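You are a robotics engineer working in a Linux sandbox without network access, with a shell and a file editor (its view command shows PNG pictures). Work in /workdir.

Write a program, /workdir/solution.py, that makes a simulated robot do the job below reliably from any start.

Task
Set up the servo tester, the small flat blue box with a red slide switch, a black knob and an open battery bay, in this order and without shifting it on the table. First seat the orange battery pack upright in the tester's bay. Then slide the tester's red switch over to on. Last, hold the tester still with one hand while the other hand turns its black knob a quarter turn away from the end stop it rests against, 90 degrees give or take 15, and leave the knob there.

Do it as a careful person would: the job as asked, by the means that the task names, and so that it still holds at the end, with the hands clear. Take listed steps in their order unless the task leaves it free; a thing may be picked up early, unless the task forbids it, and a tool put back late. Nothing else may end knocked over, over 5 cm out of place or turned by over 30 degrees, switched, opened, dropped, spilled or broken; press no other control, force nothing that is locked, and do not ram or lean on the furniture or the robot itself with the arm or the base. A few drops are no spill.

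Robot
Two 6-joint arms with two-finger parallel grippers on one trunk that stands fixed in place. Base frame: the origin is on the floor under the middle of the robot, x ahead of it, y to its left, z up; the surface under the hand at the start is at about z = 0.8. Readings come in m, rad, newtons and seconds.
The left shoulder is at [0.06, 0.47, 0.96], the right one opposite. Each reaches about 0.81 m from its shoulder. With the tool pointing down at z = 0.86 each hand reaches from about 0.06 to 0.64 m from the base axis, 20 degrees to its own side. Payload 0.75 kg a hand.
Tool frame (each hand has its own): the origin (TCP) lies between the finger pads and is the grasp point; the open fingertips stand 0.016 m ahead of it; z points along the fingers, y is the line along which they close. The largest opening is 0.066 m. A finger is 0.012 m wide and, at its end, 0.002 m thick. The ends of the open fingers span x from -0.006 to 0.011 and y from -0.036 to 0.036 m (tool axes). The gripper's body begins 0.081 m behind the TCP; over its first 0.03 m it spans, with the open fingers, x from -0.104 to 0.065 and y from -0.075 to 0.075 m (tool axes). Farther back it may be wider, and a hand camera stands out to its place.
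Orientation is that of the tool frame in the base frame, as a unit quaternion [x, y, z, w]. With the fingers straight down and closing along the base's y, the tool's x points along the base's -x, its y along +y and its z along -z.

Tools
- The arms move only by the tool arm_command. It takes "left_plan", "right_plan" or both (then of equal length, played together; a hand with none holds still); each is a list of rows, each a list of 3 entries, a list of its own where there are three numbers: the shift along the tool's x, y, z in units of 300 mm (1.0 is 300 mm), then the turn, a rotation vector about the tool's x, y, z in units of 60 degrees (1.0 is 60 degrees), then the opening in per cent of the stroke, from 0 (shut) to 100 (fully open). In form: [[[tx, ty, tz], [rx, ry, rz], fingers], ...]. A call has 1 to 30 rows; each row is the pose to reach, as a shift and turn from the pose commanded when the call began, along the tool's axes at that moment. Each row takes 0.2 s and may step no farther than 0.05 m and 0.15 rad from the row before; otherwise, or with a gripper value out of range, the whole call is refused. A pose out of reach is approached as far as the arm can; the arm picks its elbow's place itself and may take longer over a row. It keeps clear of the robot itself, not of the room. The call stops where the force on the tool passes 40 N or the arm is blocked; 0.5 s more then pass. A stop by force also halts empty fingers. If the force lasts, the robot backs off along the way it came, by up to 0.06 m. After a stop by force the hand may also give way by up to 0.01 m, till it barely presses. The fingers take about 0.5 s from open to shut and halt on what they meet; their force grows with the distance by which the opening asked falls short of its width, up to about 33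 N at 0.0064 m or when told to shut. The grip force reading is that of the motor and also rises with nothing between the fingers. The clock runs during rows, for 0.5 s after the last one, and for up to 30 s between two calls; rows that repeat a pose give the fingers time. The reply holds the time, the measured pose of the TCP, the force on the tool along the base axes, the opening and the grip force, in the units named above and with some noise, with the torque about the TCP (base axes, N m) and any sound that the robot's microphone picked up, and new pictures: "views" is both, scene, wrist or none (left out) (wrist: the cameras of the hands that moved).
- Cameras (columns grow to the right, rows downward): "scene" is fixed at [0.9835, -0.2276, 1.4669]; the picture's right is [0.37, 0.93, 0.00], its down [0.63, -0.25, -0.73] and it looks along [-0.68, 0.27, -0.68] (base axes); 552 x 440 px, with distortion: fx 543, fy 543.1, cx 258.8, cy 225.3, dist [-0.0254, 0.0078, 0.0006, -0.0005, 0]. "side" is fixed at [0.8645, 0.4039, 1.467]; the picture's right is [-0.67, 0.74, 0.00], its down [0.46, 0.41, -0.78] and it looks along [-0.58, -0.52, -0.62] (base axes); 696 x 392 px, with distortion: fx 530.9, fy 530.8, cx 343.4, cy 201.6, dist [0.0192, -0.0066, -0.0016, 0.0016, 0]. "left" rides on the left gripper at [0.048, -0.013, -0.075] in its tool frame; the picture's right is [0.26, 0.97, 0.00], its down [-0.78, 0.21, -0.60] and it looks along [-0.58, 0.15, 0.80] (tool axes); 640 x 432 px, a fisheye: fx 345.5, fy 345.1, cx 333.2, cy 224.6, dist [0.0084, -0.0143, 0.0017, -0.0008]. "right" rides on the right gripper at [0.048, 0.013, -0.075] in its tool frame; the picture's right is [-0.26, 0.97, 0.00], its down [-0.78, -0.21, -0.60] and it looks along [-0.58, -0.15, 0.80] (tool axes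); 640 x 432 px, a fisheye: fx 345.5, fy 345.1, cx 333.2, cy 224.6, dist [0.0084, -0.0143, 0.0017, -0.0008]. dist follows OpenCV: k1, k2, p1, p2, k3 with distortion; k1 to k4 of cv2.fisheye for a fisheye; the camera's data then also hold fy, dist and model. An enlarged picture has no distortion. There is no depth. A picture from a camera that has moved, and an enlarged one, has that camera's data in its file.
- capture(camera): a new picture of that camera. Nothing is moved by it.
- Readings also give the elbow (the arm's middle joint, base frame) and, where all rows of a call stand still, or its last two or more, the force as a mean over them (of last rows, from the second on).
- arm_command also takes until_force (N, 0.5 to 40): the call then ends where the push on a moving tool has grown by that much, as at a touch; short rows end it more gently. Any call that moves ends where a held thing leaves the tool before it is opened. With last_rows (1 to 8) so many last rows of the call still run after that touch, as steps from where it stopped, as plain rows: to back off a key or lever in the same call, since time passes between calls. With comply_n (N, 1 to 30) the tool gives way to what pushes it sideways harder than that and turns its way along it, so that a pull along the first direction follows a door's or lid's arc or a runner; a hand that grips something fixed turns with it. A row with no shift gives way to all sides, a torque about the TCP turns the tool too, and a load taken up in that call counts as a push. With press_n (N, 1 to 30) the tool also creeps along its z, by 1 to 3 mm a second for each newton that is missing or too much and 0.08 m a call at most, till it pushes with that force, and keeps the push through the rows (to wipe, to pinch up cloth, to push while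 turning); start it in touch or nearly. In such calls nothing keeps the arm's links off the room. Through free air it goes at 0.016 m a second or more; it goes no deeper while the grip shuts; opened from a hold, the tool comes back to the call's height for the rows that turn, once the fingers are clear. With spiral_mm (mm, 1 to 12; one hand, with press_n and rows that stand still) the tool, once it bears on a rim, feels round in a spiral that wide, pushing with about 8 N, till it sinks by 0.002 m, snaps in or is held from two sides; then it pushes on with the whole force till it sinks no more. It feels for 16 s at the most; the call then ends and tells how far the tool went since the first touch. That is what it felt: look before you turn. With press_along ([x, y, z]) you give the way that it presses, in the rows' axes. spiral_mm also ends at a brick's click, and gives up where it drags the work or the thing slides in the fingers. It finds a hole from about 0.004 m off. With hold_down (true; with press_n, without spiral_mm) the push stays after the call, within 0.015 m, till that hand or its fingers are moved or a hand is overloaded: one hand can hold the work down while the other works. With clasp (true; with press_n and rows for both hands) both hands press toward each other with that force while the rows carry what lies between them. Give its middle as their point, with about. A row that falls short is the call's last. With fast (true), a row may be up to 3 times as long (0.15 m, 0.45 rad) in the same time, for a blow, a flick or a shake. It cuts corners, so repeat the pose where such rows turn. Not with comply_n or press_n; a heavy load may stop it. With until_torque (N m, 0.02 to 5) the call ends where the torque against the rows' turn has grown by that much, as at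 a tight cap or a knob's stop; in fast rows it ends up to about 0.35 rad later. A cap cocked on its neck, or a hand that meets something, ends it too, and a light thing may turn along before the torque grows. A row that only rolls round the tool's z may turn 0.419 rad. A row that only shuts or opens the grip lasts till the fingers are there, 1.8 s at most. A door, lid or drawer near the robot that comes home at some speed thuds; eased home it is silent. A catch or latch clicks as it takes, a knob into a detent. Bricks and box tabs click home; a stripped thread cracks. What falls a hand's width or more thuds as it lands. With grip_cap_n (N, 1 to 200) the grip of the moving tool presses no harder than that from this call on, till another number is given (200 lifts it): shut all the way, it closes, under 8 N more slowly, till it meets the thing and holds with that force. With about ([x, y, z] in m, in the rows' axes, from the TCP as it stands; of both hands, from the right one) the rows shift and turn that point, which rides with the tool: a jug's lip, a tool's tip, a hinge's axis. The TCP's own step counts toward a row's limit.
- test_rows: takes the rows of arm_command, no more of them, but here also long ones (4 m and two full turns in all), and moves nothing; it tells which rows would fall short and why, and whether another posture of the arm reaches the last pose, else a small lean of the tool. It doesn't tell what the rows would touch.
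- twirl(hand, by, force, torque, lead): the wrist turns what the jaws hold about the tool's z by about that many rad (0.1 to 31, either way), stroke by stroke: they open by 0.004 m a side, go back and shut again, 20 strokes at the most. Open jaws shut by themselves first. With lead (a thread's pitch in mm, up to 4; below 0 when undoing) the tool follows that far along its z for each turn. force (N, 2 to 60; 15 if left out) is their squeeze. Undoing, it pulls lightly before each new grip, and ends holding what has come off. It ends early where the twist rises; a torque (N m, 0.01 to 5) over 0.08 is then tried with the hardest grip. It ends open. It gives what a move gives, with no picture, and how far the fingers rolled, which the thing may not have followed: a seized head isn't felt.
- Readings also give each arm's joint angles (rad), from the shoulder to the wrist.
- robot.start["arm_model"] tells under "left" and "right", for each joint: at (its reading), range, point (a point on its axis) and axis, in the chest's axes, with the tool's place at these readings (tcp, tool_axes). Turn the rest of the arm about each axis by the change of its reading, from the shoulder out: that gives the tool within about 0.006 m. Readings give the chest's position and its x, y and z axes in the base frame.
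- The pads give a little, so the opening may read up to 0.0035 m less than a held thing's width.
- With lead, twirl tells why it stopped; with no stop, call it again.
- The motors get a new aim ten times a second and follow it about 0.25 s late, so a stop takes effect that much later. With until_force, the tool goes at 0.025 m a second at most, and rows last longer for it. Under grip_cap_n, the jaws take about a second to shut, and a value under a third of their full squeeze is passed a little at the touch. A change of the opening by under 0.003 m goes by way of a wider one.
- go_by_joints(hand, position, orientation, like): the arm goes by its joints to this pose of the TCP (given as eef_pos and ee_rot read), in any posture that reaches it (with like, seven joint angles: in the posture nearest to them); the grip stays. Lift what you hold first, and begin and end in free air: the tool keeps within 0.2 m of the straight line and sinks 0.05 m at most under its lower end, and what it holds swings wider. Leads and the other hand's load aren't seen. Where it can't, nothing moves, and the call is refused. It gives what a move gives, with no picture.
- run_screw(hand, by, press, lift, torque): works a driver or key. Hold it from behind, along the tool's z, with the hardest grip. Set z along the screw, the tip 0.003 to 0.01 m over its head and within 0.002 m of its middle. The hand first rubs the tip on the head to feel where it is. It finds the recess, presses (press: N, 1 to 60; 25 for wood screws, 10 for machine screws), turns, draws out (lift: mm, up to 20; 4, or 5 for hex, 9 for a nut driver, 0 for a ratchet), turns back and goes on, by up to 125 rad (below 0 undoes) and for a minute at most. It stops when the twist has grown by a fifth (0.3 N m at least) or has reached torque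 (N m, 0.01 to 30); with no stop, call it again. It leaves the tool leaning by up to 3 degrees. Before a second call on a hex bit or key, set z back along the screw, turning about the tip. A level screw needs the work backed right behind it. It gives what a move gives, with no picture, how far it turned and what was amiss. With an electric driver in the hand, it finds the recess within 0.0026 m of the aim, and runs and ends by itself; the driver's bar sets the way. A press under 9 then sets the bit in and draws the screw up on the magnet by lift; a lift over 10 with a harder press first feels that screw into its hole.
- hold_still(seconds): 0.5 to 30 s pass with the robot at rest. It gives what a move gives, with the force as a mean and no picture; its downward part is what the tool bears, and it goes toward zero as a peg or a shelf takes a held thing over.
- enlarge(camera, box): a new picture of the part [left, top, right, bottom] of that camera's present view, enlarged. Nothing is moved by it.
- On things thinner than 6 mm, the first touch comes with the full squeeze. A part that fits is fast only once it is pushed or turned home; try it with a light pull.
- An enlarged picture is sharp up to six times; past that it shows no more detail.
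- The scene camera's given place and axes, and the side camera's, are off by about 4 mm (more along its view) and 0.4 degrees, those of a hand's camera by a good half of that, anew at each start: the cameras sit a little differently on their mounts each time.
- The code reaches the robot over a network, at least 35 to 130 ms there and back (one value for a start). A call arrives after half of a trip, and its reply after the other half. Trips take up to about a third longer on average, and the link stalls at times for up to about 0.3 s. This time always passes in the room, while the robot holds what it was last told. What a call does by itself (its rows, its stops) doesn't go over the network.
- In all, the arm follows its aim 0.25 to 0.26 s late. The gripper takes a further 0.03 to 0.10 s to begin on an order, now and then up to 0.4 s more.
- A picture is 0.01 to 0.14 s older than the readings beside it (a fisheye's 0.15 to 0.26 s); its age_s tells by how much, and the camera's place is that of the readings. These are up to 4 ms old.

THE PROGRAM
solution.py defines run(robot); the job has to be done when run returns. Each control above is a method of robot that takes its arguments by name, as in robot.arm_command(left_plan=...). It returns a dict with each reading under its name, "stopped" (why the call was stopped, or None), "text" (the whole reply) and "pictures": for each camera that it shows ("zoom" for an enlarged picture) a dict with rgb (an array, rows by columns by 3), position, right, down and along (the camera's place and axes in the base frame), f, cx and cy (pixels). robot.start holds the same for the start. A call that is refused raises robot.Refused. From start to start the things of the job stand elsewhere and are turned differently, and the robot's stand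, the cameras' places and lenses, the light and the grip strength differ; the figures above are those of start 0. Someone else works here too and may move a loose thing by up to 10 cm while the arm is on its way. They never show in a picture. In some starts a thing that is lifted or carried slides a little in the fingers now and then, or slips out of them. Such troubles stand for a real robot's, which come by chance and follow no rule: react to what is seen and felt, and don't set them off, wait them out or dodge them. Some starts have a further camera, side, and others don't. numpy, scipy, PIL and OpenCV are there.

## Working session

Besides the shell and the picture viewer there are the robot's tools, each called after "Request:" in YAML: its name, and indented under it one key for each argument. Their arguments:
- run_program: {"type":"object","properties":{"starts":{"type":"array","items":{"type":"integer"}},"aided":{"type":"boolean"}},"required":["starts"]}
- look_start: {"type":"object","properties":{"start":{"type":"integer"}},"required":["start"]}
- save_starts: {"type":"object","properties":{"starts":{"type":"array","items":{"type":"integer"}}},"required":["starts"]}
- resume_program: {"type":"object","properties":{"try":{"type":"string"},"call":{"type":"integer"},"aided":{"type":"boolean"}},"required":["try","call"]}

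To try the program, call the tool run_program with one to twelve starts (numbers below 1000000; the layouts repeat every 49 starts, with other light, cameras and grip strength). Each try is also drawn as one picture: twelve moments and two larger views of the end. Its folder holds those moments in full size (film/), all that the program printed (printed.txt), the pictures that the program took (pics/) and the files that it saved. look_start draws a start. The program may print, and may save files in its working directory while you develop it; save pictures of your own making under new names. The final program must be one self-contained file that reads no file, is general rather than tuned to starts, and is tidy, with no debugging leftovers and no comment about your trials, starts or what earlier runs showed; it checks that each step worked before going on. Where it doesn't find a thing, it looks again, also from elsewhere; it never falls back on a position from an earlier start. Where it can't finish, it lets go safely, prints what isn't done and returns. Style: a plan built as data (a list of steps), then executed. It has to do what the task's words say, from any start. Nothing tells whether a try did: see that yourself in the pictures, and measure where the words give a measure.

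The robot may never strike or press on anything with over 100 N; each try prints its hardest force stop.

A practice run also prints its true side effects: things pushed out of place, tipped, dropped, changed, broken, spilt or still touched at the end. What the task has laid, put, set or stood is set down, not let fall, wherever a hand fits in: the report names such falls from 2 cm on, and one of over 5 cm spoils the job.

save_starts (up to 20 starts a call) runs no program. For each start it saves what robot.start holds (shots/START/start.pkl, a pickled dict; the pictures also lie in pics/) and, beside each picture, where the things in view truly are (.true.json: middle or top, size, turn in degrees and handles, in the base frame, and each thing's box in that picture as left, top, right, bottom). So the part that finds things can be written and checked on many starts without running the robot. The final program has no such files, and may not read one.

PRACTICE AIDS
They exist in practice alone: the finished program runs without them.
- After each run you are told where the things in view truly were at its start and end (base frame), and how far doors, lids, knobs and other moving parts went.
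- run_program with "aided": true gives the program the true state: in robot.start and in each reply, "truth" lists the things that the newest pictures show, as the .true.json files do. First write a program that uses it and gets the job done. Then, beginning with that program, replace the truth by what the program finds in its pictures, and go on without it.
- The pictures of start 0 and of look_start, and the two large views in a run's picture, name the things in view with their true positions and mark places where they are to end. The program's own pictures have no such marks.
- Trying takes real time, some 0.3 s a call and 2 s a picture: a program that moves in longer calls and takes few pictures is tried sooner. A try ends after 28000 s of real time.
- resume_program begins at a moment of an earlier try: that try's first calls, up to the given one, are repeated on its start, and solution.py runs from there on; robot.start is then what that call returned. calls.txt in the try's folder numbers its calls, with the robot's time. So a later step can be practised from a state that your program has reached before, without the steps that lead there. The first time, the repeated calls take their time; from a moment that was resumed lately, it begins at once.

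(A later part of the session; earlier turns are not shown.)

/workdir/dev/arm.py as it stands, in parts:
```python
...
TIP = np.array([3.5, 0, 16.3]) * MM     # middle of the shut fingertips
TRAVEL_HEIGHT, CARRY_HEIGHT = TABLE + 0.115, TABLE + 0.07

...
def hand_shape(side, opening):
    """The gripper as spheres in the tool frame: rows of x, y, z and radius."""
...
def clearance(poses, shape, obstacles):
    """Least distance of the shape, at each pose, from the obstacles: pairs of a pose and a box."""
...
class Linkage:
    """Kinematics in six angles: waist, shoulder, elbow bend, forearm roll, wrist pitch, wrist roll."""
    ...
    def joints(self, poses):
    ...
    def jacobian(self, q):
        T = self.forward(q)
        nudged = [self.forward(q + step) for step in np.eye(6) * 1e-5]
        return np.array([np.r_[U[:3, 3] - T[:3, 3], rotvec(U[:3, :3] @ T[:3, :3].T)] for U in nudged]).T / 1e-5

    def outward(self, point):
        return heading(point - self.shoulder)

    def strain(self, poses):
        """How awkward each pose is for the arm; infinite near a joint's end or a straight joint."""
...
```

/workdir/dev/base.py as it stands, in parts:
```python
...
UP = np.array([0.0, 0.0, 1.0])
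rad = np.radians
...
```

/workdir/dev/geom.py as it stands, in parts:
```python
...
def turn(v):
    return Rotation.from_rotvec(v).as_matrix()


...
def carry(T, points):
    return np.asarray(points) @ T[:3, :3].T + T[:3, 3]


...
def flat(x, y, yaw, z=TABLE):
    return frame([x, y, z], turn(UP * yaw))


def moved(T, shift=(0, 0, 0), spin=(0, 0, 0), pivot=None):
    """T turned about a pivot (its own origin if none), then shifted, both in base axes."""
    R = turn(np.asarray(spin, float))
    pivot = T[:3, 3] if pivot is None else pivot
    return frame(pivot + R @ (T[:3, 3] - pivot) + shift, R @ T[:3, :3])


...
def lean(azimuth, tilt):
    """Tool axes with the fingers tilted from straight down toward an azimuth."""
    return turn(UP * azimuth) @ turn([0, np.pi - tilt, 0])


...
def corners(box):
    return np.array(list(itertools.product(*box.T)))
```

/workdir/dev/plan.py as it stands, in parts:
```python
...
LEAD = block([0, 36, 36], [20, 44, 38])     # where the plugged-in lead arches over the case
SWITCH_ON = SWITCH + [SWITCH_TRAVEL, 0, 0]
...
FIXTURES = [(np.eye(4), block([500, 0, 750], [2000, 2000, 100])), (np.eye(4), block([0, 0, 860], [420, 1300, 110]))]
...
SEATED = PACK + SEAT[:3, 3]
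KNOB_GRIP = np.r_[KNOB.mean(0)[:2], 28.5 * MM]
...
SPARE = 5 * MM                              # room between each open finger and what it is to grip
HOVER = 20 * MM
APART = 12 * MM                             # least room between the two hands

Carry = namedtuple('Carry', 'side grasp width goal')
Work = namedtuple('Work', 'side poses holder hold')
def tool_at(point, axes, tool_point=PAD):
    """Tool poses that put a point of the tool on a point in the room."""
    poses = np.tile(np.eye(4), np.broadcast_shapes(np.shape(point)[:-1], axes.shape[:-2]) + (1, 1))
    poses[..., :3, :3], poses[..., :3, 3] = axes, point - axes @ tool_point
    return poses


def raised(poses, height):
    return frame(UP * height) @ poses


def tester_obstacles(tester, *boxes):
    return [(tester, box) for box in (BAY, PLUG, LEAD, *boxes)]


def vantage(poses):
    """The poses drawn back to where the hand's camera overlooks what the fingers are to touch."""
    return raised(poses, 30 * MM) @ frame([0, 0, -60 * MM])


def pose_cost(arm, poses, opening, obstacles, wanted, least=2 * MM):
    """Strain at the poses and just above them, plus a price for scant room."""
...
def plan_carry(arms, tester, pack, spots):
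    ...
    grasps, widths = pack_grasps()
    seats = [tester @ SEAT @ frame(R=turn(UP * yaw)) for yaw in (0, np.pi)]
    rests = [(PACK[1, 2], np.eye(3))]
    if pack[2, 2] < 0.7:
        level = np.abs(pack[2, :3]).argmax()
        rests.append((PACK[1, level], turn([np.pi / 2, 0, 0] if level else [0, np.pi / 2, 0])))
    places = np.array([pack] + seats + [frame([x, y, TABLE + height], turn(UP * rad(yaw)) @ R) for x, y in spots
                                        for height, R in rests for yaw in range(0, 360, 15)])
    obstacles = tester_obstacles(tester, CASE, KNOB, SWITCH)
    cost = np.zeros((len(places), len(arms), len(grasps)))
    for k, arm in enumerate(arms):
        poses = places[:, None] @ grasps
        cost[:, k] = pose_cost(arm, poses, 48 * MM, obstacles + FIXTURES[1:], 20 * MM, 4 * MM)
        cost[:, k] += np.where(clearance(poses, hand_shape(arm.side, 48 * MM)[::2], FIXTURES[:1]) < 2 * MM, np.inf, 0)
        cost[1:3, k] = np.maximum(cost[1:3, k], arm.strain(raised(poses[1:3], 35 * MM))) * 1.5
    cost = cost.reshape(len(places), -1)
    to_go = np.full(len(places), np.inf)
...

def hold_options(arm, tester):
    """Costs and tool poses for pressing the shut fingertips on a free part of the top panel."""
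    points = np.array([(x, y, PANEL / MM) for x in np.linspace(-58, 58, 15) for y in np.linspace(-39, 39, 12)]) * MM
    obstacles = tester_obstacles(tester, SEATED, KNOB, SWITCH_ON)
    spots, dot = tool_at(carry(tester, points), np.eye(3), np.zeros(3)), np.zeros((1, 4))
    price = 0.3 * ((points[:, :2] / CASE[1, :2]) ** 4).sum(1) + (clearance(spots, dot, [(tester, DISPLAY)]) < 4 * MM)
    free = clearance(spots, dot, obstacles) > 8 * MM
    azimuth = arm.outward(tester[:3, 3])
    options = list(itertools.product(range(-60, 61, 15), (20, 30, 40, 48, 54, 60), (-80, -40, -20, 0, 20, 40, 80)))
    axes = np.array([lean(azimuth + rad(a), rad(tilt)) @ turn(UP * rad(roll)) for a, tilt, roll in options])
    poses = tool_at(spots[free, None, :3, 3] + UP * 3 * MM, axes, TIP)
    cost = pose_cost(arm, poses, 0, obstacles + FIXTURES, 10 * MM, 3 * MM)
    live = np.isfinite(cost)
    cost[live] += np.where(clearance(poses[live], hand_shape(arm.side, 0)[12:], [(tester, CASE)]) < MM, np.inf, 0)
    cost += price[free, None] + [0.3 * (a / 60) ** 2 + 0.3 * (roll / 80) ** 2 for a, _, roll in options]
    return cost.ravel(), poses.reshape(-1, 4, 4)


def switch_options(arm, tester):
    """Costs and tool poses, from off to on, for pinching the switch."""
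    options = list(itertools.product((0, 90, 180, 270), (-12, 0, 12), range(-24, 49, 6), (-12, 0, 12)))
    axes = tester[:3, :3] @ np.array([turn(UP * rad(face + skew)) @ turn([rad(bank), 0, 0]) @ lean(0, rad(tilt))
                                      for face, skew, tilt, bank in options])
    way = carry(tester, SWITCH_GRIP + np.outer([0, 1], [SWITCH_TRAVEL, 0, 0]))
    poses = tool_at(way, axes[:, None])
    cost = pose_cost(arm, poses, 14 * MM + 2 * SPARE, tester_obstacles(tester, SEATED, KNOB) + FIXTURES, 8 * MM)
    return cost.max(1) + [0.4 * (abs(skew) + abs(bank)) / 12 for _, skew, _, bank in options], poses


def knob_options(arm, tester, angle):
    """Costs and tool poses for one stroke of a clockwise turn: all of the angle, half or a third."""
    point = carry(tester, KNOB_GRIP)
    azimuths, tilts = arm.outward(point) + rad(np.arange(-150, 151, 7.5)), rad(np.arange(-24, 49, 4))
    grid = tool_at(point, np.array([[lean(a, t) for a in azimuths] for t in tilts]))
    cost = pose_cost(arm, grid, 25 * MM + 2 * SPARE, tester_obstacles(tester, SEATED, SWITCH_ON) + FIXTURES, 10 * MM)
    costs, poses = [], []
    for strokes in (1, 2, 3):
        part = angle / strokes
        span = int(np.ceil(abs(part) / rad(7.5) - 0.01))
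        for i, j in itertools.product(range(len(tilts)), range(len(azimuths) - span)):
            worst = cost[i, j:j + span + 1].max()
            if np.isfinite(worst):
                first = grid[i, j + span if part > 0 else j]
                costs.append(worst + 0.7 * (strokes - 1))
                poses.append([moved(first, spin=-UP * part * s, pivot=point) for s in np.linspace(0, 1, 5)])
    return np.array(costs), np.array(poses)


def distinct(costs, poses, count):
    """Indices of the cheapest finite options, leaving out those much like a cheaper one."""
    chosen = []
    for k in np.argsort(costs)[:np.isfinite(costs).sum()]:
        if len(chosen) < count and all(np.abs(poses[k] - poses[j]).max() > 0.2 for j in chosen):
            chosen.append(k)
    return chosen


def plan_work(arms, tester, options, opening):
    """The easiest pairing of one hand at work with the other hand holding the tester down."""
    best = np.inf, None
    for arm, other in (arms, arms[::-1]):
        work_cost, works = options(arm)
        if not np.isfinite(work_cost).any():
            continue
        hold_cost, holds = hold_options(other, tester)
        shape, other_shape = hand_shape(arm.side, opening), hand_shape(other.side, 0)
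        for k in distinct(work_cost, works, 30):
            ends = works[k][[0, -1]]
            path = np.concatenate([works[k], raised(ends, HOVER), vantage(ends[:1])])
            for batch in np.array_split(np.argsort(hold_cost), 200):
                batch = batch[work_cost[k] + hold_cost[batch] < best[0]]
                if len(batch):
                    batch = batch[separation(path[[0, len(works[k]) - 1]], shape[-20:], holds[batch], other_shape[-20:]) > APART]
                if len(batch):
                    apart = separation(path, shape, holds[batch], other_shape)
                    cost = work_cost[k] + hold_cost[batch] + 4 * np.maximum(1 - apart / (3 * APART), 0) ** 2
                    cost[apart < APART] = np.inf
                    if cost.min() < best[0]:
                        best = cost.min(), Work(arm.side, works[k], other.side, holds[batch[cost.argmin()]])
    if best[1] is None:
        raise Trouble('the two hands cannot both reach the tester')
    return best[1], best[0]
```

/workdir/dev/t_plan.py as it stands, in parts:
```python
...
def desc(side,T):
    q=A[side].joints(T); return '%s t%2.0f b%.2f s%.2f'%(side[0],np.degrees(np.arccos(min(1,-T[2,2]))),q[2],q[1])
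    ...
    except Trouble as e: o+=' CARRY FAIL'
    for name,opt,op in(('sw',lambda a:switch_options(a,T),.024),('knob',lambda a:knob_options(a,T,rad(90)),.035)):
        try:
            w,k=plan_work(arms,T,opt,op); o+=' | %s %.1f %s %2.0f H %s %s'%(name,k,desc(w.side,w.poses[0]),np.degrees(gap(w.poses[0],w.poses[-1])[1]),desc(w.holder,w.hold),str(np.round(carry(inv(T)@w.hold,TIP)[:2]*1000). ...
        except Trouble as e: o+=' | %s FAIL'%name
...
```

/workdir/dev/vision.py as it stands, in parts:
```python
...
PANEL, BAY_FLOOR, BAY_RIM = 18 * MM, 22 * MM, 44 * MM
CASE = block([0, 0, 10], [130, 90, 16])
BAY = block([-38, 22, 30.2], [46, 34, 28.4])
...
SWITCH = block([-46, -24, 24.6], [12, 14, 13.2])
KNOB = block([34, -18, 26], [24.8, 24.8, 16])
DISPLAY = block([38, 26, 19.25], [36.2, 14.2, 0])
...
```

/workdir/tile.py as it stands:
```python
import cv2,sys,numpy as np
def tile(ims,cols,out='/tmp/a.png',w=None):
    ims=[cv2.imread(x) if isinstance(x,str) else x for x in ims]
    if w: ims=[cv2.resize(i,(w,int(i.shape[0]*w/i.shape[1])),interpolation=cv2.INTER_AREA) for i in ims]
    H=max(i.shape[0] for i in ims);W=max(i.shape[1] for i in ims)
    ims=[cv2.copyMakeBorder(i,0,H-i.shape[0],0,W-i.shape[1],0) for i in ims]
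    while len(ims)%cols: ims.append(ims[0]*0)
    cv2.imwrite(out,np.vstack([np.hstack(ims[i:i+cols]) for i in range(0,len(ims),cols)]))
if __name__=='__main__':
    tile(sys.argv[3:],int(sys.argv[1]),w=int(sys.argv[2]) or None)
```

```bash
cd /workdir/dev; python3 - <<'E'
p=open('plan.py').read()
a=p.index('def tester_obstacles'); b=p.index('def vantage')
p=p[:a]+'''def obstacles_on(tester, *boxes):
    return [(tester, box) for box in (LEAD, *boxes)] + FIXTURES


'''+p[b:]
p=p.replace("tester_obstacles(tester, CASE, KNOB, SWITCH)","[(tester, box) for box in (LEAD, BAY, CASE, KNOB, SWITCH)]")
p=p.replace("tester_obstacles(tester, SEATED, KNOB) + FIXTURES","obstacles_on(tester, BAY, SEATED, KNOB)")
a=p.index('def hold_options'); b=p.index('def switch_options')
p=p[:a]+'''def hold_options(arm, tester):
    """Costs and tool poses for pressing the shut fingertips on the top panel or on a corner of the bay's rim."""
    points = np.array([(x, y, PANEL / MM) for x in np.linspace(-58, 58, 15) for y in np.linspace(-39, 39, 12)]) * MM
    spots, dot = tool_at(carry(tester, points), np.eye(3), np.zeros(3)), np.zeros((1, 4))
    price = 0.3 * ((points[:, :2] / CASE[1, :2]) ** 4).sum(1) + (clearance(spots, dot, [(tester, DISPLAY)]) < 4 * MM)
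    free = clearance(spots, dot, obstacles_on(tester, BAY, KNOB, SWITCH_ON)) > 8 * MM
    rim = corners(BAY + np.outer([1, -1], [2.2 * MM, 2.2 * MM, 0]))[1::2]
    points, price = np.vstack([points[free], rim]), np.r_[price[free], np.full(4, 0.8)]
    azimuth = arm.outward(tester[:3, 3])
    options = list(itertools.product(range(-60, 61, 15), (20, 30, 40, 48, 54, 60), (-80, -40, -20, 0, 20, 40, 80)))
    axes = np.array([lean(azimuth + rad(a), rad(tilt)) @ turn(UP * rad(roll)) for a, tilt, roll in options])
    lowest = TIP + TIP_HALF * np.clip(-3 * axes[:, 2], -1, 1)
    poses = tool_at(carry(tester, points)[:, None] + UP * SHORT - np.einsum('nij,nj->ni', axes, lowest), axes, np.zeros(3))
    cost = pose_cost(arm, poses, 0, obstacles_on(tester, KNOB, SWITCH_ON), 10 * MM, 3 * MM)
    live = np.isfinite(cost)
    shape = hand_shape(arm.side, 0)
    room = np.minimum(clearance(poses[live], shape, [(tester, BAY), (tester, SEATED)]),
                      clearance(poses[live], shape[12:], [(tester, CASE)]) + 2 * MM)
    cost[live] += np.where(room < 0, np.inf, 1.5 * np.maximum(1 - room / (8 * MM), 0) ** 2)
    cost += price[:, None] + [0.3 * (a / 60) ** 2 + 0.3 * (roll / 80) ** 2 for a, _, roll in options]
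    return cost.ravel(), poses.reshape(-1, 4, 4)


'''+p[b:]
a=p.index('def knob_options'); b=p.index('def distinct')
p=p[:a]+'''def knob_options(arm, tester, angle):
    """Costs and tool poses for one stroke of a clockwise turn: all of the angle, half or a third."""
    point = carry(tester, KNOB_GRIP)
    leans = list(itertools.product(range(-24, 53, 4), (-16, -8, 0, 8, 16)))
    azimuths = arm.outward(point) + rad(np.arange(-165, 166, 7.5))
    axes = turn(np.outer(azimuths, UP)) @ np.array([[turn([rad(bank), 0, 0]) @ lean(0, rad(tilt))] for tilt, bank in leans])
    grid = tool_at(point, axes)
    cost = pose_cost(arm, grid, KNOB_OPENING, obstacles_on(tester, BAY, SEATED, SWITCH_ON), 10 * MM)
    cost += [[0.8 * (bank / 16) ** 2] for _, bank in leans]
    costs, poses = [], []
    for strokes in (1, 2, 3):
        part = angle / strokes
        span = int(np.ceil(abs(part) / rad(7.5) - 0.01))
        worst = np.lib.stride_tricks.sliding_window_view(cost, span + 1, 1).max(2)
        i, j = np.nonzero(np.isfinite(worst))
        swing = np.array([moved(np.eye(4), spin=-UP * part * s, pivot=point) for s in np.linspace(0, 1, 5)])
        costs.append(worst[i, j] + 0.7 * (strokes - 1))
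        poses.append(swing @ grid[i, j + span * (part > 0), None])
    return np.concatenate(costs), np.concatenate(poses)


'''+p[b:]
p=p.replace("HOVER = 20 * MM\n","HOVER = 20 * MM\nSHORT = 3 * MM                              # a press begins this far above what it presses on\nKNOB_OPENING, SWITCH_OPENING = 25 * MM + 2 * SPARE, 14 * MM + 2 * SPARE\n")
p=p.replace("poses, 14 * MM + 2 * SPARE,","poses, SWITCH_OPENING,")
p=p.replace("distinct(work_cost, works, 30)","distinct(work_cost, works, 60)")
open('plan.py','w').write(p)
s=open('arm.py').read()
s=s.replace("TRAVEL_HEIGHT, CARRY","TIP_HALF = np.array([4.8, 2.9, 0]) * MM\nTRAVEL_HEIGHT, CARRY")
open('arm.py','w').write(s)
t=open('t_plan.py').read()
t=t.replace("(('sw',lambda a:switch_options(a,T),.024),('knob',lambda a:knob_options(a,T,rad(90)),.035))","(('knob',lambda a:knob_options(a,T,rad(90)),.035),)")
t=t.replace("    for name,opt","    k,d=min((c.min(),desc(a.side,P[c.argmin(),0])) for a in arms for c,P in [switch_options(a,T)]); o+=' | sw %.1f %s'%(k,d)\n    for name,opt").replace("TIP)[:2]*1000","TIP)*1000")
open('t_plan.py','w').write(t)
E
export OMP_NUM_THREADS=1 OPENBLAS_NUM_THREADS=1; (timeout 550 python3 t_plan.py $(seq 0 19) > /tmp/p1.txt 2>&1 &) ; timeout 550 python3 t_plan.py $(seq 20 39) > /tmp/p2.txt 2>&1; sleep 20; cat /tmp/p1.txt /tmp/p2.txt | sed 's/carry[^|]*|//'
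```

```text
0  sw 1.1 r t27 b0.93 s1.01 | knob 6.4 r t50 b0.50 s1.31 30 H l t60 b0.72 s1.26 [50 37 25] ap40 1s
1  sw 2.0 l t49 b0.68 s1.22 | knob 2.0 l t24 b1.00 s0.96 45 H r t40 b0.79 s1.12 [-55 -42  24] ap34 1s
2  sw 0.4 r t 0 b0.76 s1.06 | knob 3.2 r t 8 b0.69 s1.10 45 H l t60 b0.96 s1.14 [56 37 26] ap28 1s
3  sw 0.3 l t30 b0.89 s1.04 | knob 1.4 r t24 b1.43 s0.73 90 H l t48 b0.85 s1.13 [-55 -24  25] ap38 1s
4  sw 1.2 r t13 b0.76 s1.07 | knob 1.8 l t24 b1.11 s0.91 45 H r t30 b1.15 s0.90 [-55 -35  24] ap49 1s
5  sw 0.2 r t18 b0.90 s1.00 | knob 2.4 r t36 b0.71 s1.15 45 H l t30 b1.01 s0.97 [43 34 24] ap29 1s
6  sw 0.0 l t 6 b1.16 s0.84 | knob 1.3 r t12 b0.90 s0.99 90 H l t48 b1.76 s0.67 [-54 -17  25] ap32 2s
7  sw 0.2 r t18 b0.83 s1.03 | knob 1.2 r t12 b1.23 s0.81 90 H l t48 b1.09 s1.01 [-55 -30  25] ap33 1s
8  sw 0.0 r t 6 b1.08 s0.89 | knob 1.3 r t21 b1.17 s0.87 90 H l t30 b1.38 s0.77 [-54 -27  24] ap34 1s
9  sw 0.1 r t12 b0.96 s0.96 | knob 1.2 r t20 b1.04 s0.93 90 H l t40 b1.00 s1.01 [-54 -26  25] ap35 1s
10  sw 0.2 r t18 b0.94 s0.98 | knob 5.1 r t32 b0.59 s1.20 45 H l t54 b0.89 s1.09 [-59  33  52] ap35 1s
11  sw inf l t27 b0.00 s1.50 | knob 4.9 r t16 b0.85 s1.02 45 H l t60 b0.88 s1.18 [ 57 -36  26] ap18 1s
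12  sw 0.0 l t 6 b1.17 s0.84 | knob 1.8 l t24 b1.64 s0.61 90 H r t54 b1.39 s0.89 [40 36 25] ap28 2s
13  sw inf l t27 b0.00 s1.50 | knob 4.6 r t 9 b0.69 s1.10 45 H l t60 b0.73 s1.25 [ 55 -38  26] ap18 1s
14  sw 0.7 l t22 b0.89 s1.01 | knob 2.1 r t40 b0.83 s1.10 45 H l t40 b1.29 s0.87 [-54 -25  24] ap37 1s
15  sw inf l t27 b0.00 s1.49 | knob 3.2 l t40 b0.75 s1.14 45 H r t54 b0.78 s1.20 [-58 -34  24] ap71 1s
16  sw 0.0 r t 6 b1.02 s0.92 | knob 1.1 r t21 b1.13 s0.89 90 H l t30 b1.09 s0.93 [-54 -15  24] ap37 1s
17  sw 0.0 r t 6 b1.18 s0.83 | knob 4.0 r t 9 b0.72 s1.08 90 H l t60 b0.74 s1.21 [-59  35  50] ap60 1s
18  sw 0.3 r t30 b0.88 s1.04 | knob 3.3 r t40 b0.80 s1.12 45 H l t54 b0.70 s1.24 [60 38 24] ap43 1s
19  sw 1.5 l t43 b0.78 s1.14 | knob 1.8 l t29 b1.21 s0.86 90 H r t48 b0.92 s1.09 [-56 -35  25] ap42 1s
20  sw 0.2 r t18 b0.84 s1.03 | knob 1.7 r t12 b1.11 s0.88 90 H l t54 b0.73 s1.22 [-55 -31  25] ap41 1s
21  sw 0.6 r t42 b0.90 s1.08 | knob 2.0 r t32 b0.83 s1.08 45 H l t40 b1.20 s0.92 [-54 -26  24] ap34 1s
22  sw 0.1 l t 0 b0.92 s0.97 | knob 2.6 r t40 b0.79 s1.13 45 H l t40 b0.80 s1.12 [61 36 25] ap32 1s
23  sw 0.4 l t30 b0.81 s1.08 | knob 3.2 r t48 b0.54 s1.28 45 H l t40 b0.89 s1.07 [-57  -7  24] ap38 1s
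24  sw 0.7 l t42 b0.87 s1.09 | knob 1.9 r t29 b1.01 s0.97 90 H l t54 b0.89 s1.14 [-56 -30  25] ap32 1s
25  sw 0.0 r t 6 b1.26 s0.79 | knob 1.2 r t11 b1.44 s0.69 90 H l t40 b1.14 s0.94 [-54 -26  24] ap33 1s
26  sw 0.5 r t36 b0.92 s1.04 | knob 2.9 r t44 b0.58 s1.24 45 H l t30 b0.91 s1.02 [51 35 24] ap31 1s
27  sw 0.5 r t12 b1.00 s0.94 | knob 1.5 r t 8 b1.35 s0.74 90 H l t54 b0.88 s1.14 [-56 -30  25] ap35 1s
28  sw 0.6 r t12 b0.86 s1.01 | knob FAIL 1s
29  sw 1.2 r t12 b0.64 s1.13 | knob 3.7 r t 4 b0.86 s1.01 45 H l t54 b0.83 s1.17 [ 55 -38  25] ap18 1s
30  sw 0.0 r t 6 b0.96 s0.95 | knob 1.2 r t20 b1.34 s0.77 90 H l t40 b1.24 s0.89 [-54 -17  25] ap29 1s
31  sw 0.5 l t12 b1.04 s0.92 | knob 3.4 r t48 b0.60 s1.26 45 H l t40 b0.84 s1.10 [62 37 25] ap35 1s
32  sw inf l t27 b0.00 s1.49 | knob 3.2 l t45 b0.98 s1.05 45 H r t40 b0.82 s1.11 [-55 -35  25] ap49 1s
33  sw 0.1 r t18 b0.95 s0.97 | knob 1.3 r t24 b1.09 s0.91 90 H l t40 b1.54 s0.74 [-54 -25  25] ap32 1s
34  sw 0.1 r t12 b0.99 s0.94 | knob 2.2 r t28 b0.84 s1.06 45 H l t40 b0.96 s1.04 [50 35 25] ap30 1s
35  sw 0.0 r t 0 b1.08 s0.89 | knob 2.1 r t 4 b0.77 s1.05 90 H l t60 b1.16 s1.05 [56 37 26] ap28 1s
36  sw 0.0 r t 6 b1.03 s0.92 | knob 2.1 r t11 b0.63 s1.13 90 H l t48 b0.90 s1.10 [-55 -26  25] ap34 1s
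37  sw 0.4 r t36 b0.95 s1.03 | knob 4.4 r t37 b0.70 s1.16 30 H l t60 b1.00 s1.12 [-55 -12  26] ap26 1s
38  sw 0.1 r t 0 b1.01 s0.92 | knob 1.5 r t 8 b1.52 s0.65 90 H l t48 b0.88 s1.12 [-56 -29  25] ap37 1s
39  sw 0.0 r t 0 b1.00 s0.93 | knob 3.7 r t 4 b1.36 s0.73 45 H l t60 b0.94 s1.15 [ 56 -37  26] ap18 1s
```

```bash
cd /workdir/dev; cat > t2.py <<'E'
from dbg import *
from plan import *
L=json.load(open('../layouts.json')); st=pickle.load(open('../shots/0/start.pkl','rb'))
arms=[Linkage(st,s) for s in('left','right')]
for s in sys.argv[1:]:
    l=L[s]; T=flat(*l['t'][:2],rad(l['t'][2])); point=carry(T,KNOB_GRIP)
    for arm in arms:
        print(s,arm.side,norm((point-arm.shoulder)[:2]))
        tilts=range(0,57,4); az=np.arange(-90,91,7.5)
        for t in tilts:
            row=''
            for a in az:
                best=(-1,None)
                for b in(-24,-16,-8,0,8,16,24):
                    P=tool_at(point,turn(UP*(arm.outward(point)+rad(a)))@turn([rad(b),0,0])@lean(0,rad(t)))
                    if np.isfinite(max(arm.strain(P),arm.strain(raised(P,HOVER)))):
                        best=max(best,(clearance(P,hand_shape(arm.side,KNOB_OPENING),obstacles_on(T,BAY,SEATED,SWITCH_ON)),b))
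                row+='    .' if best[1] is None else '%5.0f'%(best[0]*1000)
            print('%2d'%t,row)
E
python3 t2.py 28 0
```

```text
28 left 0.7917067233502413
 0     .    .    .    .    .    .    .    .    .    .    .    .    .    .    .    .    .    .    .    .    .    .    .    .    .
 4     .    .    .    .    .    .    .    .    .    .    .    .    .    .    .    .    .    .    .    .    .    .    .    .    .
 8     .    .    .    .    .    .    .    .    .    .    .    .    .    .    .    .    .    .    .    .    .    .    .    .    .
12     .    .    .    .    .    .    .    .    .    .    .    .    .    .    .    .    .    .    .    .    .    .    .    .    .
16     .    .    .    .    .    .    .    .    .    .    .    .    .    .    .    .    .    .    .    .    .    .    .    .    .
20     .    .    .    .    .    .    .    .    .    .    .    .    .    .    .    .    .    .    .    .    .    .    .    .    .
24     .    .    .    .    .    .    .    .    .    .    .    .    .    .    .    .    .    .    .    .    .    .    .    .    .
28     .    .    .    .    .    .    .    .    .    .    .    .    .    .    .    .    .    .    .    .    .    .    .    .    .
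32     .    .    .    .    .    .    .    .    .    .    .    .    .    .    .    .    .    .    .    .    .    .    .    .    .
36     .    .    .    .    .    .    .    .    .    .    .    .    .    .    .    .    .    .    .    .    .    .    .    .    .
40     .    .    .    .    .    .    .    .    .    .    .    .    .    .    .    .    .    .    .    .    .    .    .    .    .
44     .    .    .    .    .    .    .    .    .    .    .    .    .    .    .    .    .    .    .    .    .    .    .    .    .
48     .    .    .    .    .    .    .    .    .    .    .    .    .    .    .    .    .    .    .    .    .    .    .    .    .
52     .    .    .    .    .    .    .    .    .    .    .    .    .    .    .    .    .    .    .    .    .    .    .    .    .
56     .    .    .    .    .    .    .    .    .    .    .    .    .    .    .    .    .    .    .    .    .    .    .    .    .
28 right 0.6410844933143002
 0    -4   -7   -7   -6    3   11   14    .    .    .    .    .    .    .    .    .    .    .   -3   -7  -11  -12   -7  -10   -8
 4    -7   -5   -9   -7   -2    6   14   10    .    .    .    .    .    .    .    .    .   -5   -6   -9  -10   -7   -8   -9   -6
 8    -8   -6   -7  -10   -6   -0    9   14    4    .    .    .    .    .    .    .   -9   -3   -6  -10   -9   -7  -10   -7   -6
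12   -10   -8   -6  -10  -10   -5    2    9    7    3   -1    .    .    .   -2   -7   -7   -7   -8  -11   -8  -11  -10   -5   -8
16   -12   -8   -8   -9  -13   -5   -3    4    8    6   -1   -4   -5    5   -3   -8   -7   -4   -6   -5  -11  -12   -7   -8   -7
20   -13  -10   -9   -8   -4   -7   -7   -0    6    7   10   13   12    4   -4  -10   -2   -7   -7   -7   -7  -11   -8   -9   -9
24   -12  -12   -9  -10   -3   -8   -3   -4    2    6   11    9    9    4    3   -4    2   -3   -4  -11   -7  -10  -10   -7   -6
28   -14  -13  -11   -6   -4    0   -4    0   -2    2    6    5    6    1   -1    1   -2   -2   -7   -4   -5   -4   -9   -3   -2
32   -15  -12  -13   -8   -5   -0    3   -2    2    6    2    2    2   -3   -4    2   -1   -5   -1   -3   -8   -4   -6   -3    2
36   -13  -12  -13  -10   -6   -2    2    5    7    3   -2   -2   -4   -7   -7   -1    4    1   -1   -4   -2   -3   -7   -0    4
40   -13  -17  -14  -12   -8   -4   -1    3    4   -1   -5   -8   -8  -10   -9   -5    2    8   -1    1   -2   -1   -5    1    4
44     .  -16  -17  -13  -10   -6   -3    0    1   -4   -9  -11  -11  -12  -12   -7   -0    7    2   -2    0   -3   -1    1    .
48     .  -14  -17  -14  -12   -8   -4   -2   -2   -7  -12  -16  -17  -17  -15  -10   -2    1    7   -3    1   -3    4   -1    .
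52     .  -16  -17  -17  -13  -10   -7   -4   -5  -11  -16  -17  -17  -17  -17  -14   -6   -4    4    5   -1    1    2   -4    .
56     .    .  -15  -17  -16  -12   -8   -6   -7  -14  -17    .    .    .  -18  -17  -10   -7    1    6   -1    4   -2    .    .
0 left 0.7724684496626933
 0     .    .    .    .    .    .    .    .    .    .    .    .    .    .    .    .    .    .    .    .    .    .    .    .    .
 4     .    .    .    .    .    .    .    .    .    .    .    .    .    .    .    .    .    .    .    .    .    .    .    .    .
 8     .    .    .    .    .    .    .    .    .    .    .    .    .    .    .    .    .    .    .    .    .    .    .    .    .
12     .    .    .    .    .    .    .    .    .    .    .    .    .    .    .    .    .    .    .    .    .    .    .    .    .
16     .    .    .    .    .    .    .    .    .    .    .    .    .    .    .    .    .    .    .    .    .    .    .    .    .
20     .    .    .    .    .    .    .    .    .    .    .    .    .    .    .    .    .    .    .    .    .    .    .    .    .
24     .    .    .    .    .    .    .    .    .    .    .    .    .    .    .    .    .    .    .    .    .    .    .    .    .
28     .    .    .    .    .    .    .    .    .    .    .    .    .    .    .    .    .    .    .    .    .    .    .    .    .
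32     .    .    .    .    .    .    .    .    .    .    .    .    .    .    .    .    .    .    .    .    .    .    .    .    .
36     .    .    .    .    .    .    .    .    .    .    .    .    .    .    .    .    .    .    .    .    .    .    .    .    .
40     .    .    .    .    .    .    .    .    .    .    .    .    .    .    .    .    .    .    .    .    .    .    .    .    .
44     .    .    .    .    .    .    .    .    .    .    .    .    .    .    .    .    .    .    .    .    .    .    .    .    .
48     .    .    .    .    .    .    .    .    .    .    .    .    .    .    .    .    .    .    .    .    .    .    .    .    .
52     .    .    .    .    .    .    .    .    .    .    .    .    .    .    .    .    .    .    .    .    .    .    .    .    .
56     .    .    .    .    .    .    .    .    .    .    .    .    .    .    .    .    .    .    .    .    .    .    .    .    .
0 right 0.7033749682166945
 0     .    .    .    .    .    .    .    .    .    .    .    .    .    .    .    .    .    .    .    .    .    .    .    .    .
 4     .    .    .    .    .    .    .    .    .    .    .    .    .    .    .    .    .    .    .    .    .    .    .    .    .
 8     .    .    .    .    .    .    .    .    .    .    .    .    .    .    .    .    .    .    .    .    .    .    .    .    .
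12     .    .    .    .    .    .    .    .    .    .    .    .    .    .    .    .    .    .    .    .    .    .    .    .    .
16     .    .    .    .    .    .    .    .    .    .    .    .    .    .    .    .    .    .    .    .    .    .    .    .    .
20     .    .    .    .    .    .    .    .    .    .    .    .    .    .    .    .    .    .    .    .    .    .    .    .    .
24     .    .    .    .    .    .   -7    .    .    .    .    .    .    .    .    .    .    .    3    .    .    .    .    .    .
28     .    .    .    .    .  -15  -10    1    7   10    .    .    .    .    .  -15   -7   -1    6   11    .    .    .    .    .
32     .    .    .    .  -15  -15  -14   -2    3    7   10   12    .  -12  -12   -5   -2    7    8   10   13    .    .    .    .
36     .    .    .    .  -12  -15  -14   -5   -1    5   10   12   13    9    7    4    9   10   14    9   13    .    .    .    .
40     .    .    .    .  -10  -15  -12   -8   -4    3    9   12   13   13   11   11   11   16   12    8   13    .    .    .    .
44     .    .    .    .  -15  -12  -11  -12   -6   -7    7   11   13   14   16   15   15   14   10   14   13    .    .    .    .
48     .    .    .    .  -17  -17  -15  -15  -16   -9  -11    9   13   14   16   16   17   17   14   13   13    .    .    .    .
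52     .    .    .    .  -17  -17  -17  -17  -17  -17  -15  -15   13   14   16   16   17   15   13   13   13    .    .    .    .
56     .    .    .    .    .  -17  -17  -17  -18  -16  -14  -18   12   14   16   16   16   18   12   13    .    .    .    .    .
```

```bash
cd /workdir/dev; cat > t3.py <<'E'
from dbg import *
from plan import *
D=pickle.load(open('../runs/005_start8/log.pkl','rb'))
seen=set()
for e in D['log']:
    k=(e['tag'],tuple(e['r'].keys()))
    if k not in seen: seen.add(k); print(k, {c:list(p.keys()) for c,p in e['r'].get('pictures',{}).items()})
e=[e for e in D['log'] if e['tag']=='view'][0]; print({k:v for k,v in e['r'].items() if k!='pictures'}); print({k:v for k,v in e['r']['pictures'][e['side']].items() if k!='rgb'})
for run in('006_start3','006_start8'):
  D=pickle.load(open(f'../runs/{run}/log.pkl','rb'))
  for side in('left','right'):
    arm=Linkage(D['start'],side); E=[];TA=[];rows=[];prev=None
    for e in D['log']:
        if e['side']!=side: continue
        q=arm.joints(e['read']); c=arm.joints(e['cmd']); r=e['r']
        tau=arm.jacobian(q).T@np.r_[r[side+'_ft_force'],r[side+'_moment']]
        if not r['stopped'] and abs(q-c).max()<.1: E.append(q-c); TA.append(tau); rows.append((q,q-prev if prev is not None else 0*q,e['tag']))
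        prev=q
    E=np.array(E);TA=np.array(TA)
    print(run,side,[np.round(np.polyfit(E[:,j],TA[:,j],1),2).tolist() for j in range(6)],[round(np.corrcoef(E[:,j],TA[:,j])[0,1],2) for j in range(6)])
    for j in range(6):
        print('   j',j,[ (np.round(np.percentile([E[k,j]*1e3 for k in range(len(E)) if rows[k][2]=='step' and rows[k][1][j]*s>.004],[10,50,90])).tolist()) for s in(1,-1)])
E
python3 t3.py
```

```text
('zoom scene', ('stopped', 'text', '4.47 times; it has an f, cx and cy of its own', 'truth', 'pictures')) {'zoom': ['position', 'right', 'down', 'along', 'f', 'cx', 'cy', 'age_s', 'rgb']}
('zoom side', ('stopped', 'text', '3.30 times; it has an f, cx and cy of its own', 'truth', 'pictures')) {'zoom': ['position', 'right', 'down', 'along', 'f', 'cx', 'cy', 'age_s', 'rgb']}
('go', ('stopped', 'text', 'clock', 'left_eef_pos', 'left_ee_rot', 'left_ft_force', 'left_moment', 'left_opening', 'left_grasp_force', 'left_joint angles', 'left_elbow', 'right_eef_pos', 'right_ee_rot', 'right_ft_force', 'right_moment', 'right_opening', 'right_grasp_force', 'right_joint angles', 'right_elbow', 'chest position', 'chest axes', 'truth', 'pictures')) {}
('view', ('stopped', 'text', 'clock', 'left_eef_pos', 'left_ee_rot', 'left_ft_force', 'left_mean force', 'left_moment', 'left_opening', 'left_grasp_force', 'left_joint angles', 'left_elbow', 'right_eef_pos', 'right_ee_rot', 'right_ft_force', 'right_mean force', 'right_moment', 'right_opening', 'right_grasp_force', 'right_joint angles', 'right_elbow', "right joints allow a turn about the tool's z of", 'chest position', 'chest axes', 'truth', 'pictures')) {'right': ['position', 'right', 'down', 'along', 'f', 'cx', 'cy', 'fy', 'dist', 'model', 'age_s', 'rgb']}
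('zoom right', ('stopped', 'text', '1.87 times; it has an f, cx and cy of its own', 'truth', 'pictures')) {'zoom': ['position', 'right', 'down', 'along', 'f', 'cx', 'cy', 'age_s', 'rgb']}
('zoom right', ('stopped', 'text', '1.40 times; it has an f, cx and cy of its own', 'truth', 'pictures')) {'zoom': ['position', 'right', 'down', 'along', 'f', 'cx', 'cy', 'age_s', 'rgb']}
('zoom right', ('stopped', 'text', '1.21 times; it has an f, cx and cy of its own', 'truth', 'pictures')) {'zoom': ['position', 'right', 'down', 'along', 'f', 'cx', 'cy', 'age_s', 'rgb']}
('zoom right', ('stopped', 'text', '1.17 times; it has an f, cx and cy of its own', 'truth', 'pictures')) {'zoom': ['position', 'right', 'down', 'along', 'f', 'cx', 'cy', 'age_s', 'rgb']}
('zoom right', ('stopped', 'text', '1.39 times; it has an f, cx and cy of its own', 'truth', 'pictures')) {'zoom': ['position', 'right', 'down', 'along', 'f', 'cx', 'cy', 'age_s', 'rgb']}
('hyst', ('stopped', 'text', 'clock', 'left_eef_pos', 'left_ee_rot', 'left_ft_force', 'left_moment', 'left_opening', 'left_grasp_force', 'left_joint angles', 'left_elbow', 'right_eef_pos', 'right_ee_rot', 'right_ft_force', 'right_moment', 'right_opening', 'right_grasp_force', 'right_joint angles', 'right_elbow', 'right hand out of reach, approached as far as the arm can', "right joints allow a turn about the tool's z of", 'chest position', 'chest axes', 'truth', 'pictures')) {'right': ['position', 'right', 'down', 'along', 'f', 'cx', 'cy', 'fy', 'dist', 'model', 'age_s', 'rgb']}
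('hyst', ('stopped', 'text', 'clock', 'left_eef_pos', 'left_ee_rot', 'left_ft_force', 'left_mean force', 'left_moment', 'left_opening', 'left_grasp_force', 'left_joint angles', 'left_elbow', 'right_eef_pos', 'right_ee_rot', 'right_ft_force', 'right_mean force', 'right_moment', 'right_opening', 'right_grasp_force', 'right_joint angles', 'right_elbow', "right joints allow a turn about the tool's z of", 'chest position', 'chest axes', 'truth', 'pictures')) {'right': ['position', 'right', 'down', 'along', 'f', 'cx', 'cy', 'fy', 'dist', 'model', 'age_s', 'rgb']}
('', ('stopped', 'text', 'clock', 'left_eef_pos', 'left_ee_rot', 'left_ft_force', 'left_mean force', 'left_moment', 'left_opening', 'left_grasp_force', 'left_joint angles', 'left_elbow', 'right_eef_pos', 'right_ee_rot', 'right_ft_force', 'right_mean force', 'right_moment', 'right_opening', 'right_grasp_force', 'right_joint angles', 'right_elbow', "right joints allow a turn about the tool's z of", 'chest position', 'chest axes', 'truth', 'pictures')) {}
('view', ('stopped', 'text', 'clock', 'left_eef_pos', 'left_ee_rot', 'left_ft_force', 'left_mean force', 'left_moment', 'left_opening', 'left_grasp_force', 'left_joint angles', 'left_elbow', 'right_eef_pos', 'right_ee_rot', 'right_ft_force', 'right_mean force', 'right_moment', 'right_opening', 'right_grasp_force', 'right_joint angles', 'right_elbow', "left joints allow a turn about the tool's z of", 'chest position', 'chest axes', 'truth', 'pictures')) {'left': ['position', 'right', 'down', 'along', 'f', 'cx', 'cy', 'fy', 'dist', 'model', 'age_s', 'rgb']}
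('zoom left', ('stopped', 'text', '2.00 times; it has an f, cx and cy of its own', 'truth', 'pictures')) {'zoom': ['position', 'right', 'down', 'along', 'f', 'cx', 'cy', 'age_s', 'rgb']}
('zoom left', ('stopped', 'text', '1.54 times; it has an f, cx and cy of its own', 'truth', 'pictures')) {'zoom': ['position', 'right', 'down', 'along', 'f', 'cx', 'cy', 'age_s', 'rgb']}
('zoom left', ('stopped', 'text', '1.16 times; it has an f, cx and cy of its own', 'truth', 'pictures')) {'zoom': ['position', 'right', 'down', 'along', 'f', 'cx', 'cy', 'age_s', 'rgb']}
('zoom left', ('stopped', 'text', '1.35 times; it has an f, cx and cy of its own', 'truth', 'pictures')) {'zoom': ['position', 'right', 'down', 'along', 'f', 'cx', 'cy', 'age_s', 'rgb']}
('zoom left', ('stopped', 'text', '1.47 times; it has an f, cx and cy of its own', 'truth', 'pictures')) {'zoom': ['position', 'right', 'down', 'along', 'f', 'cx', 'cy', 'age_s', 'rgb']}
('view', ('stopped', 'text', 'clock', 'left_eef_pos', 'left_ee_rot', 'left_ft_force', 'left_moment', 'left_opening', 'left_grasp_force', 'left_joint angles', 'left_elbow', 'right_eef_pos', 'right_ee_rot', 'right_ft_force', 'right_moment', 'right_opening', 'right_grasp_force', 'right_joint angles', 'right_elbow', "left joints allow a turn about the tool's z of", 'chest position', 'chest axes', 'truth', 'pictures')) {'left': ['position', 'right', 'down', 'along', 'f', 'cx', 'cy', 'fy', 'dist', 'model', 'age_s', 'rgb']}
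('view', ('stopped', 'text', 'clock', 'left_eef_pos', 'left_ee_rot', 'left_ft_force', 'left_moment', 'left_opening', 'left_grasp_force', 'left_joint angles', 'left_elbow', 'left hand out of reach, approached as far as the arm can', 'right_eef_pos', 'right_ee_rot', 'right_ft_force', 'right_moment', 'right_opening', 'right_grasp_force', 'right_joint angles', 'right_elbow', "left joints allow a turn about the tool's z of", 'chest position', 'chest axes', 'truth', 'pictures')) {'left': ['position', 'right', 'down', 'along', 'f', 'cx', 'cy', 'fy', 'dist', 'model', 'age_s', 'rgb']}
('hyst', ('stopped', 'text', 'clock', 'left_eef_pos', 'left_ee_rot', 'left_ft_force', 'left_moment', 'left_opening', 'left_grasp_force', 'left_joint angles', 'left_elbow', 'right_eef_pos', 'right_ee_rot', 'right_ft_force', 'right_moment', 'right_opening', 'right_grasp_force', 'right_joint angles', 'right_elbow', "left joints allow a turn about the tool's z of", 'chest position', 'chest axes', 'truth', 'pictures')) {'left': ['position', 'right', 'down', 'along', 'f', 'cx', 'cy', 'fy', 'dist', 'model', 'age_s', 'rgb']}
('hyst', ('stopped', 'text', 'clock', 'left_eef_pos', 'left_ee_rot', 'left_ft_force', 'left_mean force', 'left_moment', 'left_opening', 'left_grasp_force', 'left_joint angles', 'left_elbow', 'right_eef_pos', 'right_ee_rot', 'right_ft_force', 'right_mean force', 'right_moment', 'right_opening', 'right_grasp_force', 'right_joint angles', 'right_elbow', "left joints allow a turn about the tool's z of", 'chest position', 'chest axes', 'truth', 'pictures')) {'left': ['position', 'right', 'down', 'along', 'f', 'cx', 'cy', 'fy', 'dist', 'model', 'age_s', 'rgb']}
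('', ('stopped', 'text', 'clock', 'left_eef_pos', 'left_ee_rot', 'left_ft_force', 'left_mean force', 'left_moment', 'left_opening', 'left_grasp_force', 'left_joint angles', 'left_elbow', 'right_eef_pos', 'right_ee_rot', 'right_ft_force', 'right_mean force', 'right_moment', 'right_opening', 'right_grasp_force', 'right_joint angles', 'right_elbow', "left joints allow a turn about the tool's z of", 'chest position', 'chest axes', 'truth', 'pictures')) {}
{'stopped': None, 'text': "clock: 4.8\nleft_eef_pos: [0.3014, 0.3486, 1.0438]\nleft_ee_rot: [0.0, 1.0, 0.005, -0.01]\nleft_ft_force: [11.7, -6.7, 7.1]\nleft_mean force: [11.79, -6.93, 5.83]\nleft_moment: [0.13, 0.28, 0.04]\nleft_opening: 0.0659\nleft_grasp_force: 0.0\nleft_joint angles: [0.466, -0.276, 0.0, 1.918, 0.0, 1.522, 0.466]\nleft_elbow: [0.0369, 0.4787, 1.2647]\nright_eef_pos: [0.3274, -0.1168, 0.9514]\nright_ee_rot: [-0.442, 0.897, 0.008, 0.016]\nright_ft_force: [9.9, 15.6, 0.0]\nright_mean force: [10.82, 15.94, 0.34]\nright_moment: [-0.23, 0.21, -0.05]\nright_opening: 0.0661\nright_grasp_force: 0.2\nright_joint angles: [0.923, 0.3, 0.0, 1.532, 0.0, 1.272, 0.005]\nright_elbow: [0.1478, -0.3532, 1.2293]\nright joints allow a turn about the tool's z of: [2.967, -2.967]\nchest position: [0.0001, 0.0001, 0.96]\nchest axes: [[1.0, 0.0, 0.0], [0.0, 1.0, 0.0], [0.0, 0.0, 1.0]]", 'clock': 4.8, 'left_eef_pos': [0.3014, 0.3486, 1.0438], 'left_ee_rot': [0.0, 1.0, 0.005, -0.01], 'left_ft_force': [11.7, -6.7, 7.1], 'left_mean force': [11.79, -6.93, 5.83], 'left_moment': [0.13, 0.28, 0.04], 'left_opening': 0.0659, 'left_grasp_force': 0.0, 'left_joint angles': [0.466, -0.276, 0.0, 1.918, 0.0, 1.522, 0.466], 'left_elbow': [0.0369, 0.4787, 1.2647], 'right_eef_pos': [0.3274, -0.1168, 0.9514], 'right_ee_rot': [-0.442, 0.897, 0.008,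 0.016], 'right_ft_force': [9.9, 15.6, 0.0], 'right_mean force': [10.82, 15.94, 0.34], 'right_moment': [-0.23, 0.21, -0.05], 'right_opening': 0.0661, 'right_grasp_force': 0.2, 'right_joint angles': [0.923, 0.3, 0.0, 1.532, 0.0, 1.272, 0.005], 'right_elbow': [0.1478, -0.3532, 1.2293], "right joints allow a turn about the tool's z of": [2.967, -2.967], 'chest position': [0.0001, 0.0001, 0.96], 'chest axes': [[1.0, 0.0, 0.0], [0.0, 1.0, 0.0], [0.0, 0.0, 1.0]], 'truth': [{'name': 'battery pack', 'centre': [0.507, 0.166, 0.836], 'size': [0.034, 0.022, 0.072], 'yaw': 151.0, 'tilt': 0, 'foot_top_z': [0.8, 0.872]}, {'name': 'servo tester bay', 'top': [0.383, -0.01, 0.822], 'size': [0.038, 0.026], 'yaw': -68.0}, {'name': 'servo tester switch', 'centre': [0.337, -0.02, 0.825], 'handles': [[0.337, -0.02, 0.826]], 'moves': 'slides', 'axis': [0.38, -0.92, 0.0], 'now': 0.0, 'shut_open': [0.0, 0.012]}, {'name': 'servo tester', 'centre': [0.377, -0.053, 0.822], 'size': [0.13, 0.09, 0.044], 'yaw': -68.0, 'tilt': 0, 'foot_top_z': [0.8, 0.844]}, {'name': 'servo tester knob', 'centre': [0.373, -0.091, 0.826], 'handles': [[0.373, -0.091, 0.829]], 'moves': 'turns', 'axis': [0.0, 0.0, -1.0], 'pivot': [0.373, -0.091, 0.818], 'now': -70.0, 'shut_open': [-70.0, 70.0]}, {'name': 'extension lead plug', 'centre': [0.394, -0.046, 0.825], 'size': [0.007, 0.002, 0.014], 'yaw': -68.0, 'tilt': 0, 'foot_top_z': [0.818, 0.832]}, {'name': 'servo tester bay contact', 'centre': [0.383, -0.01, 0.821], 'moves': 'slides', 'axis': [0.0, 0.0, -1.0], 'now': -0.0, 'shut_open': [0.0, 0.002]}, {'name': 'servo extension lead', 'centre': [0.639, -0.034, 0.806], 'corners': [[0.781, -0.029, 0.801], [0.394, -0.046, 0.832], [0.394, -0.046, 0.832], [0.774, -0.071, 0.801]], 'top_z': 0.844}, {'name': 'banana plug', 'centre': [0.694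, -0.171, 0.803], 'size': [0.04, 0.007, 0.007], 'yaw': 107.0, 'tilt': 0, 'foot_top_z': [0.8, 0.807]}, {'name': 'extension lead socket', 'centre': [0.738, -0.075, 0.803], 'size': [0.011, 0.006, 0.013], 'yaw': -90.0, 'tilt': 90, 'foot_top_z': [0.8, 0.806]}]}
{'position': array([ 0.29, -0.15,  1.03]), 'right': array([-0.61,  0.79,  0.01]), 'down': array([0.62, 0.47, 0.62]), 'along': array([ 0.49,  0.39, -0.78]), 'f': 345.5, 'cx': 333.2, 'cy': 224.6, 'fy': 345.1, 'dist': array([ 0.01, -0.01,  0.  , -0.  ]), 'model': 'fisheye', 'age_s': 0.207}
006_start3 left [[75.74, 0.16], [47.7, -0.55], [130.98, -1.31], [14.64, -0.02], [93.67, -0.02], [2.44, -0.01]] [np.float64(0.19), np.float64(0.5), np.float64(0.32), np.float64(0.29), np.float64(0.18), np.float64(0.2)]
   j 0 [[-4.0, -2.0, -1.0], [1.0, 2.0, 3.0]]
   j 1 [[-1.0, 4.0, 9.0], [41.0, 47.0, 54.0]]
   j 2 [[-1.0, 10.0, 21.0], [7.0, 13.0, 22.0]]
   j 3 [[-5.0, -1.0, 1.0], [-2.0, -1.0, 4.0]]
   j 4 [[-8.0, -2.0, 5.0], [-4.0, 1.0, 8.0]]
   j 5 [[-4.0, -0.0, 2.0], [-3.0, 0.0, 7.0]]
006_start3 right [[70.81, -0.1], [49.26, -0.58], [233.49, -1.38], [6.83, 0.02], [141.58, -0.22], [3.32, 0.01]] [np.float64(0.22), np.float64(0.52), np.float64(0.5), np.float64(0.15), np.float64(0.24), np.float64(0.22)]
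   j 0 [[-4.0, -2.0, -2.0], [1.0, 2.0, 4.0]]
   j 1 [[2.0, 5.0, 9.0], [45.0, 54.0, 60.0]]
   j 2 [[-5.0, 2.0, 11.0], [-2.0, 12.0, 23.0]]
   j 3 [[-5.0, -3.0, 1.0], [-5.0, -1.0, 6.0]]
   j 4 [[-4.0, 1.0, 12.0], [-4.0, 2.0, 6.0]]
   j 5 [[-7.0, -2.0, 2.0], [-3.0, 3.0, 7.0]]
006_start8 left [[72.04, 0.14], [-6.07, 0.68], [43.26, -0.42], [8.4, -0.04], [7.28, 0.33], [1.14, 0.01]] [np.float64(0.23), np.float64(-0.05), np.float64(0.25), np.float64(0.33), np.float64(0.02), np.float64(0.11)]
   j 0 [[-5.0, -4.0, -1.0], [-1.0, 1.0, 4.0]]
   j 1 [[2.0, 6.0, 42.0], [38.0, 44.0, 47.0]]
   j 2 [[-4.0, 7.0, 76.0], [9.0, 17.0, 23.0]]
   j 3 [[-6.0, -1.0, 17.0], [-5.0, 3.0, 18.0]]
   j 4 [[-13.0, -3.0, 3.0], [-17.0, 2.0, 10.0]]
   j 5 [[-6.0, -2.0, 3.0], [-5.0, -1.0, 3.0]]
006_start8 right [[3.67, -0.03], [33.67, -0.47], [133.95, -1.81], [0.4, 0.02], [-39.58, -0.15], [1.14, -0.01]] [np.float64(0.03), np.float64(0.41), np.float64(0.54), np.float64(0.01), np.float64(-0.09), np.float64(0.11)]
   j 0 [[-17.0, -2.0, 0.0], [0.0, 2.0, 5.0]]
   j 1 [[-0.0, 3.0, 56.0], [44.0, 53.0, 61.0]]
   j 2 [[-3.0, 10.0, 32.0], [12.0, 17.0, 40.0]]
   j 3 [[-7.0, -1.0, 2.0], [-3.0, 2.0, 7.0]]
   j 4 [[-9.0, -4.0, 2.0], [-11.0, -1.0, 5.0]]
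   j 5 [[-8.0, 1.0, 4.0], [-0.0, 2.0, 7.0]]
```

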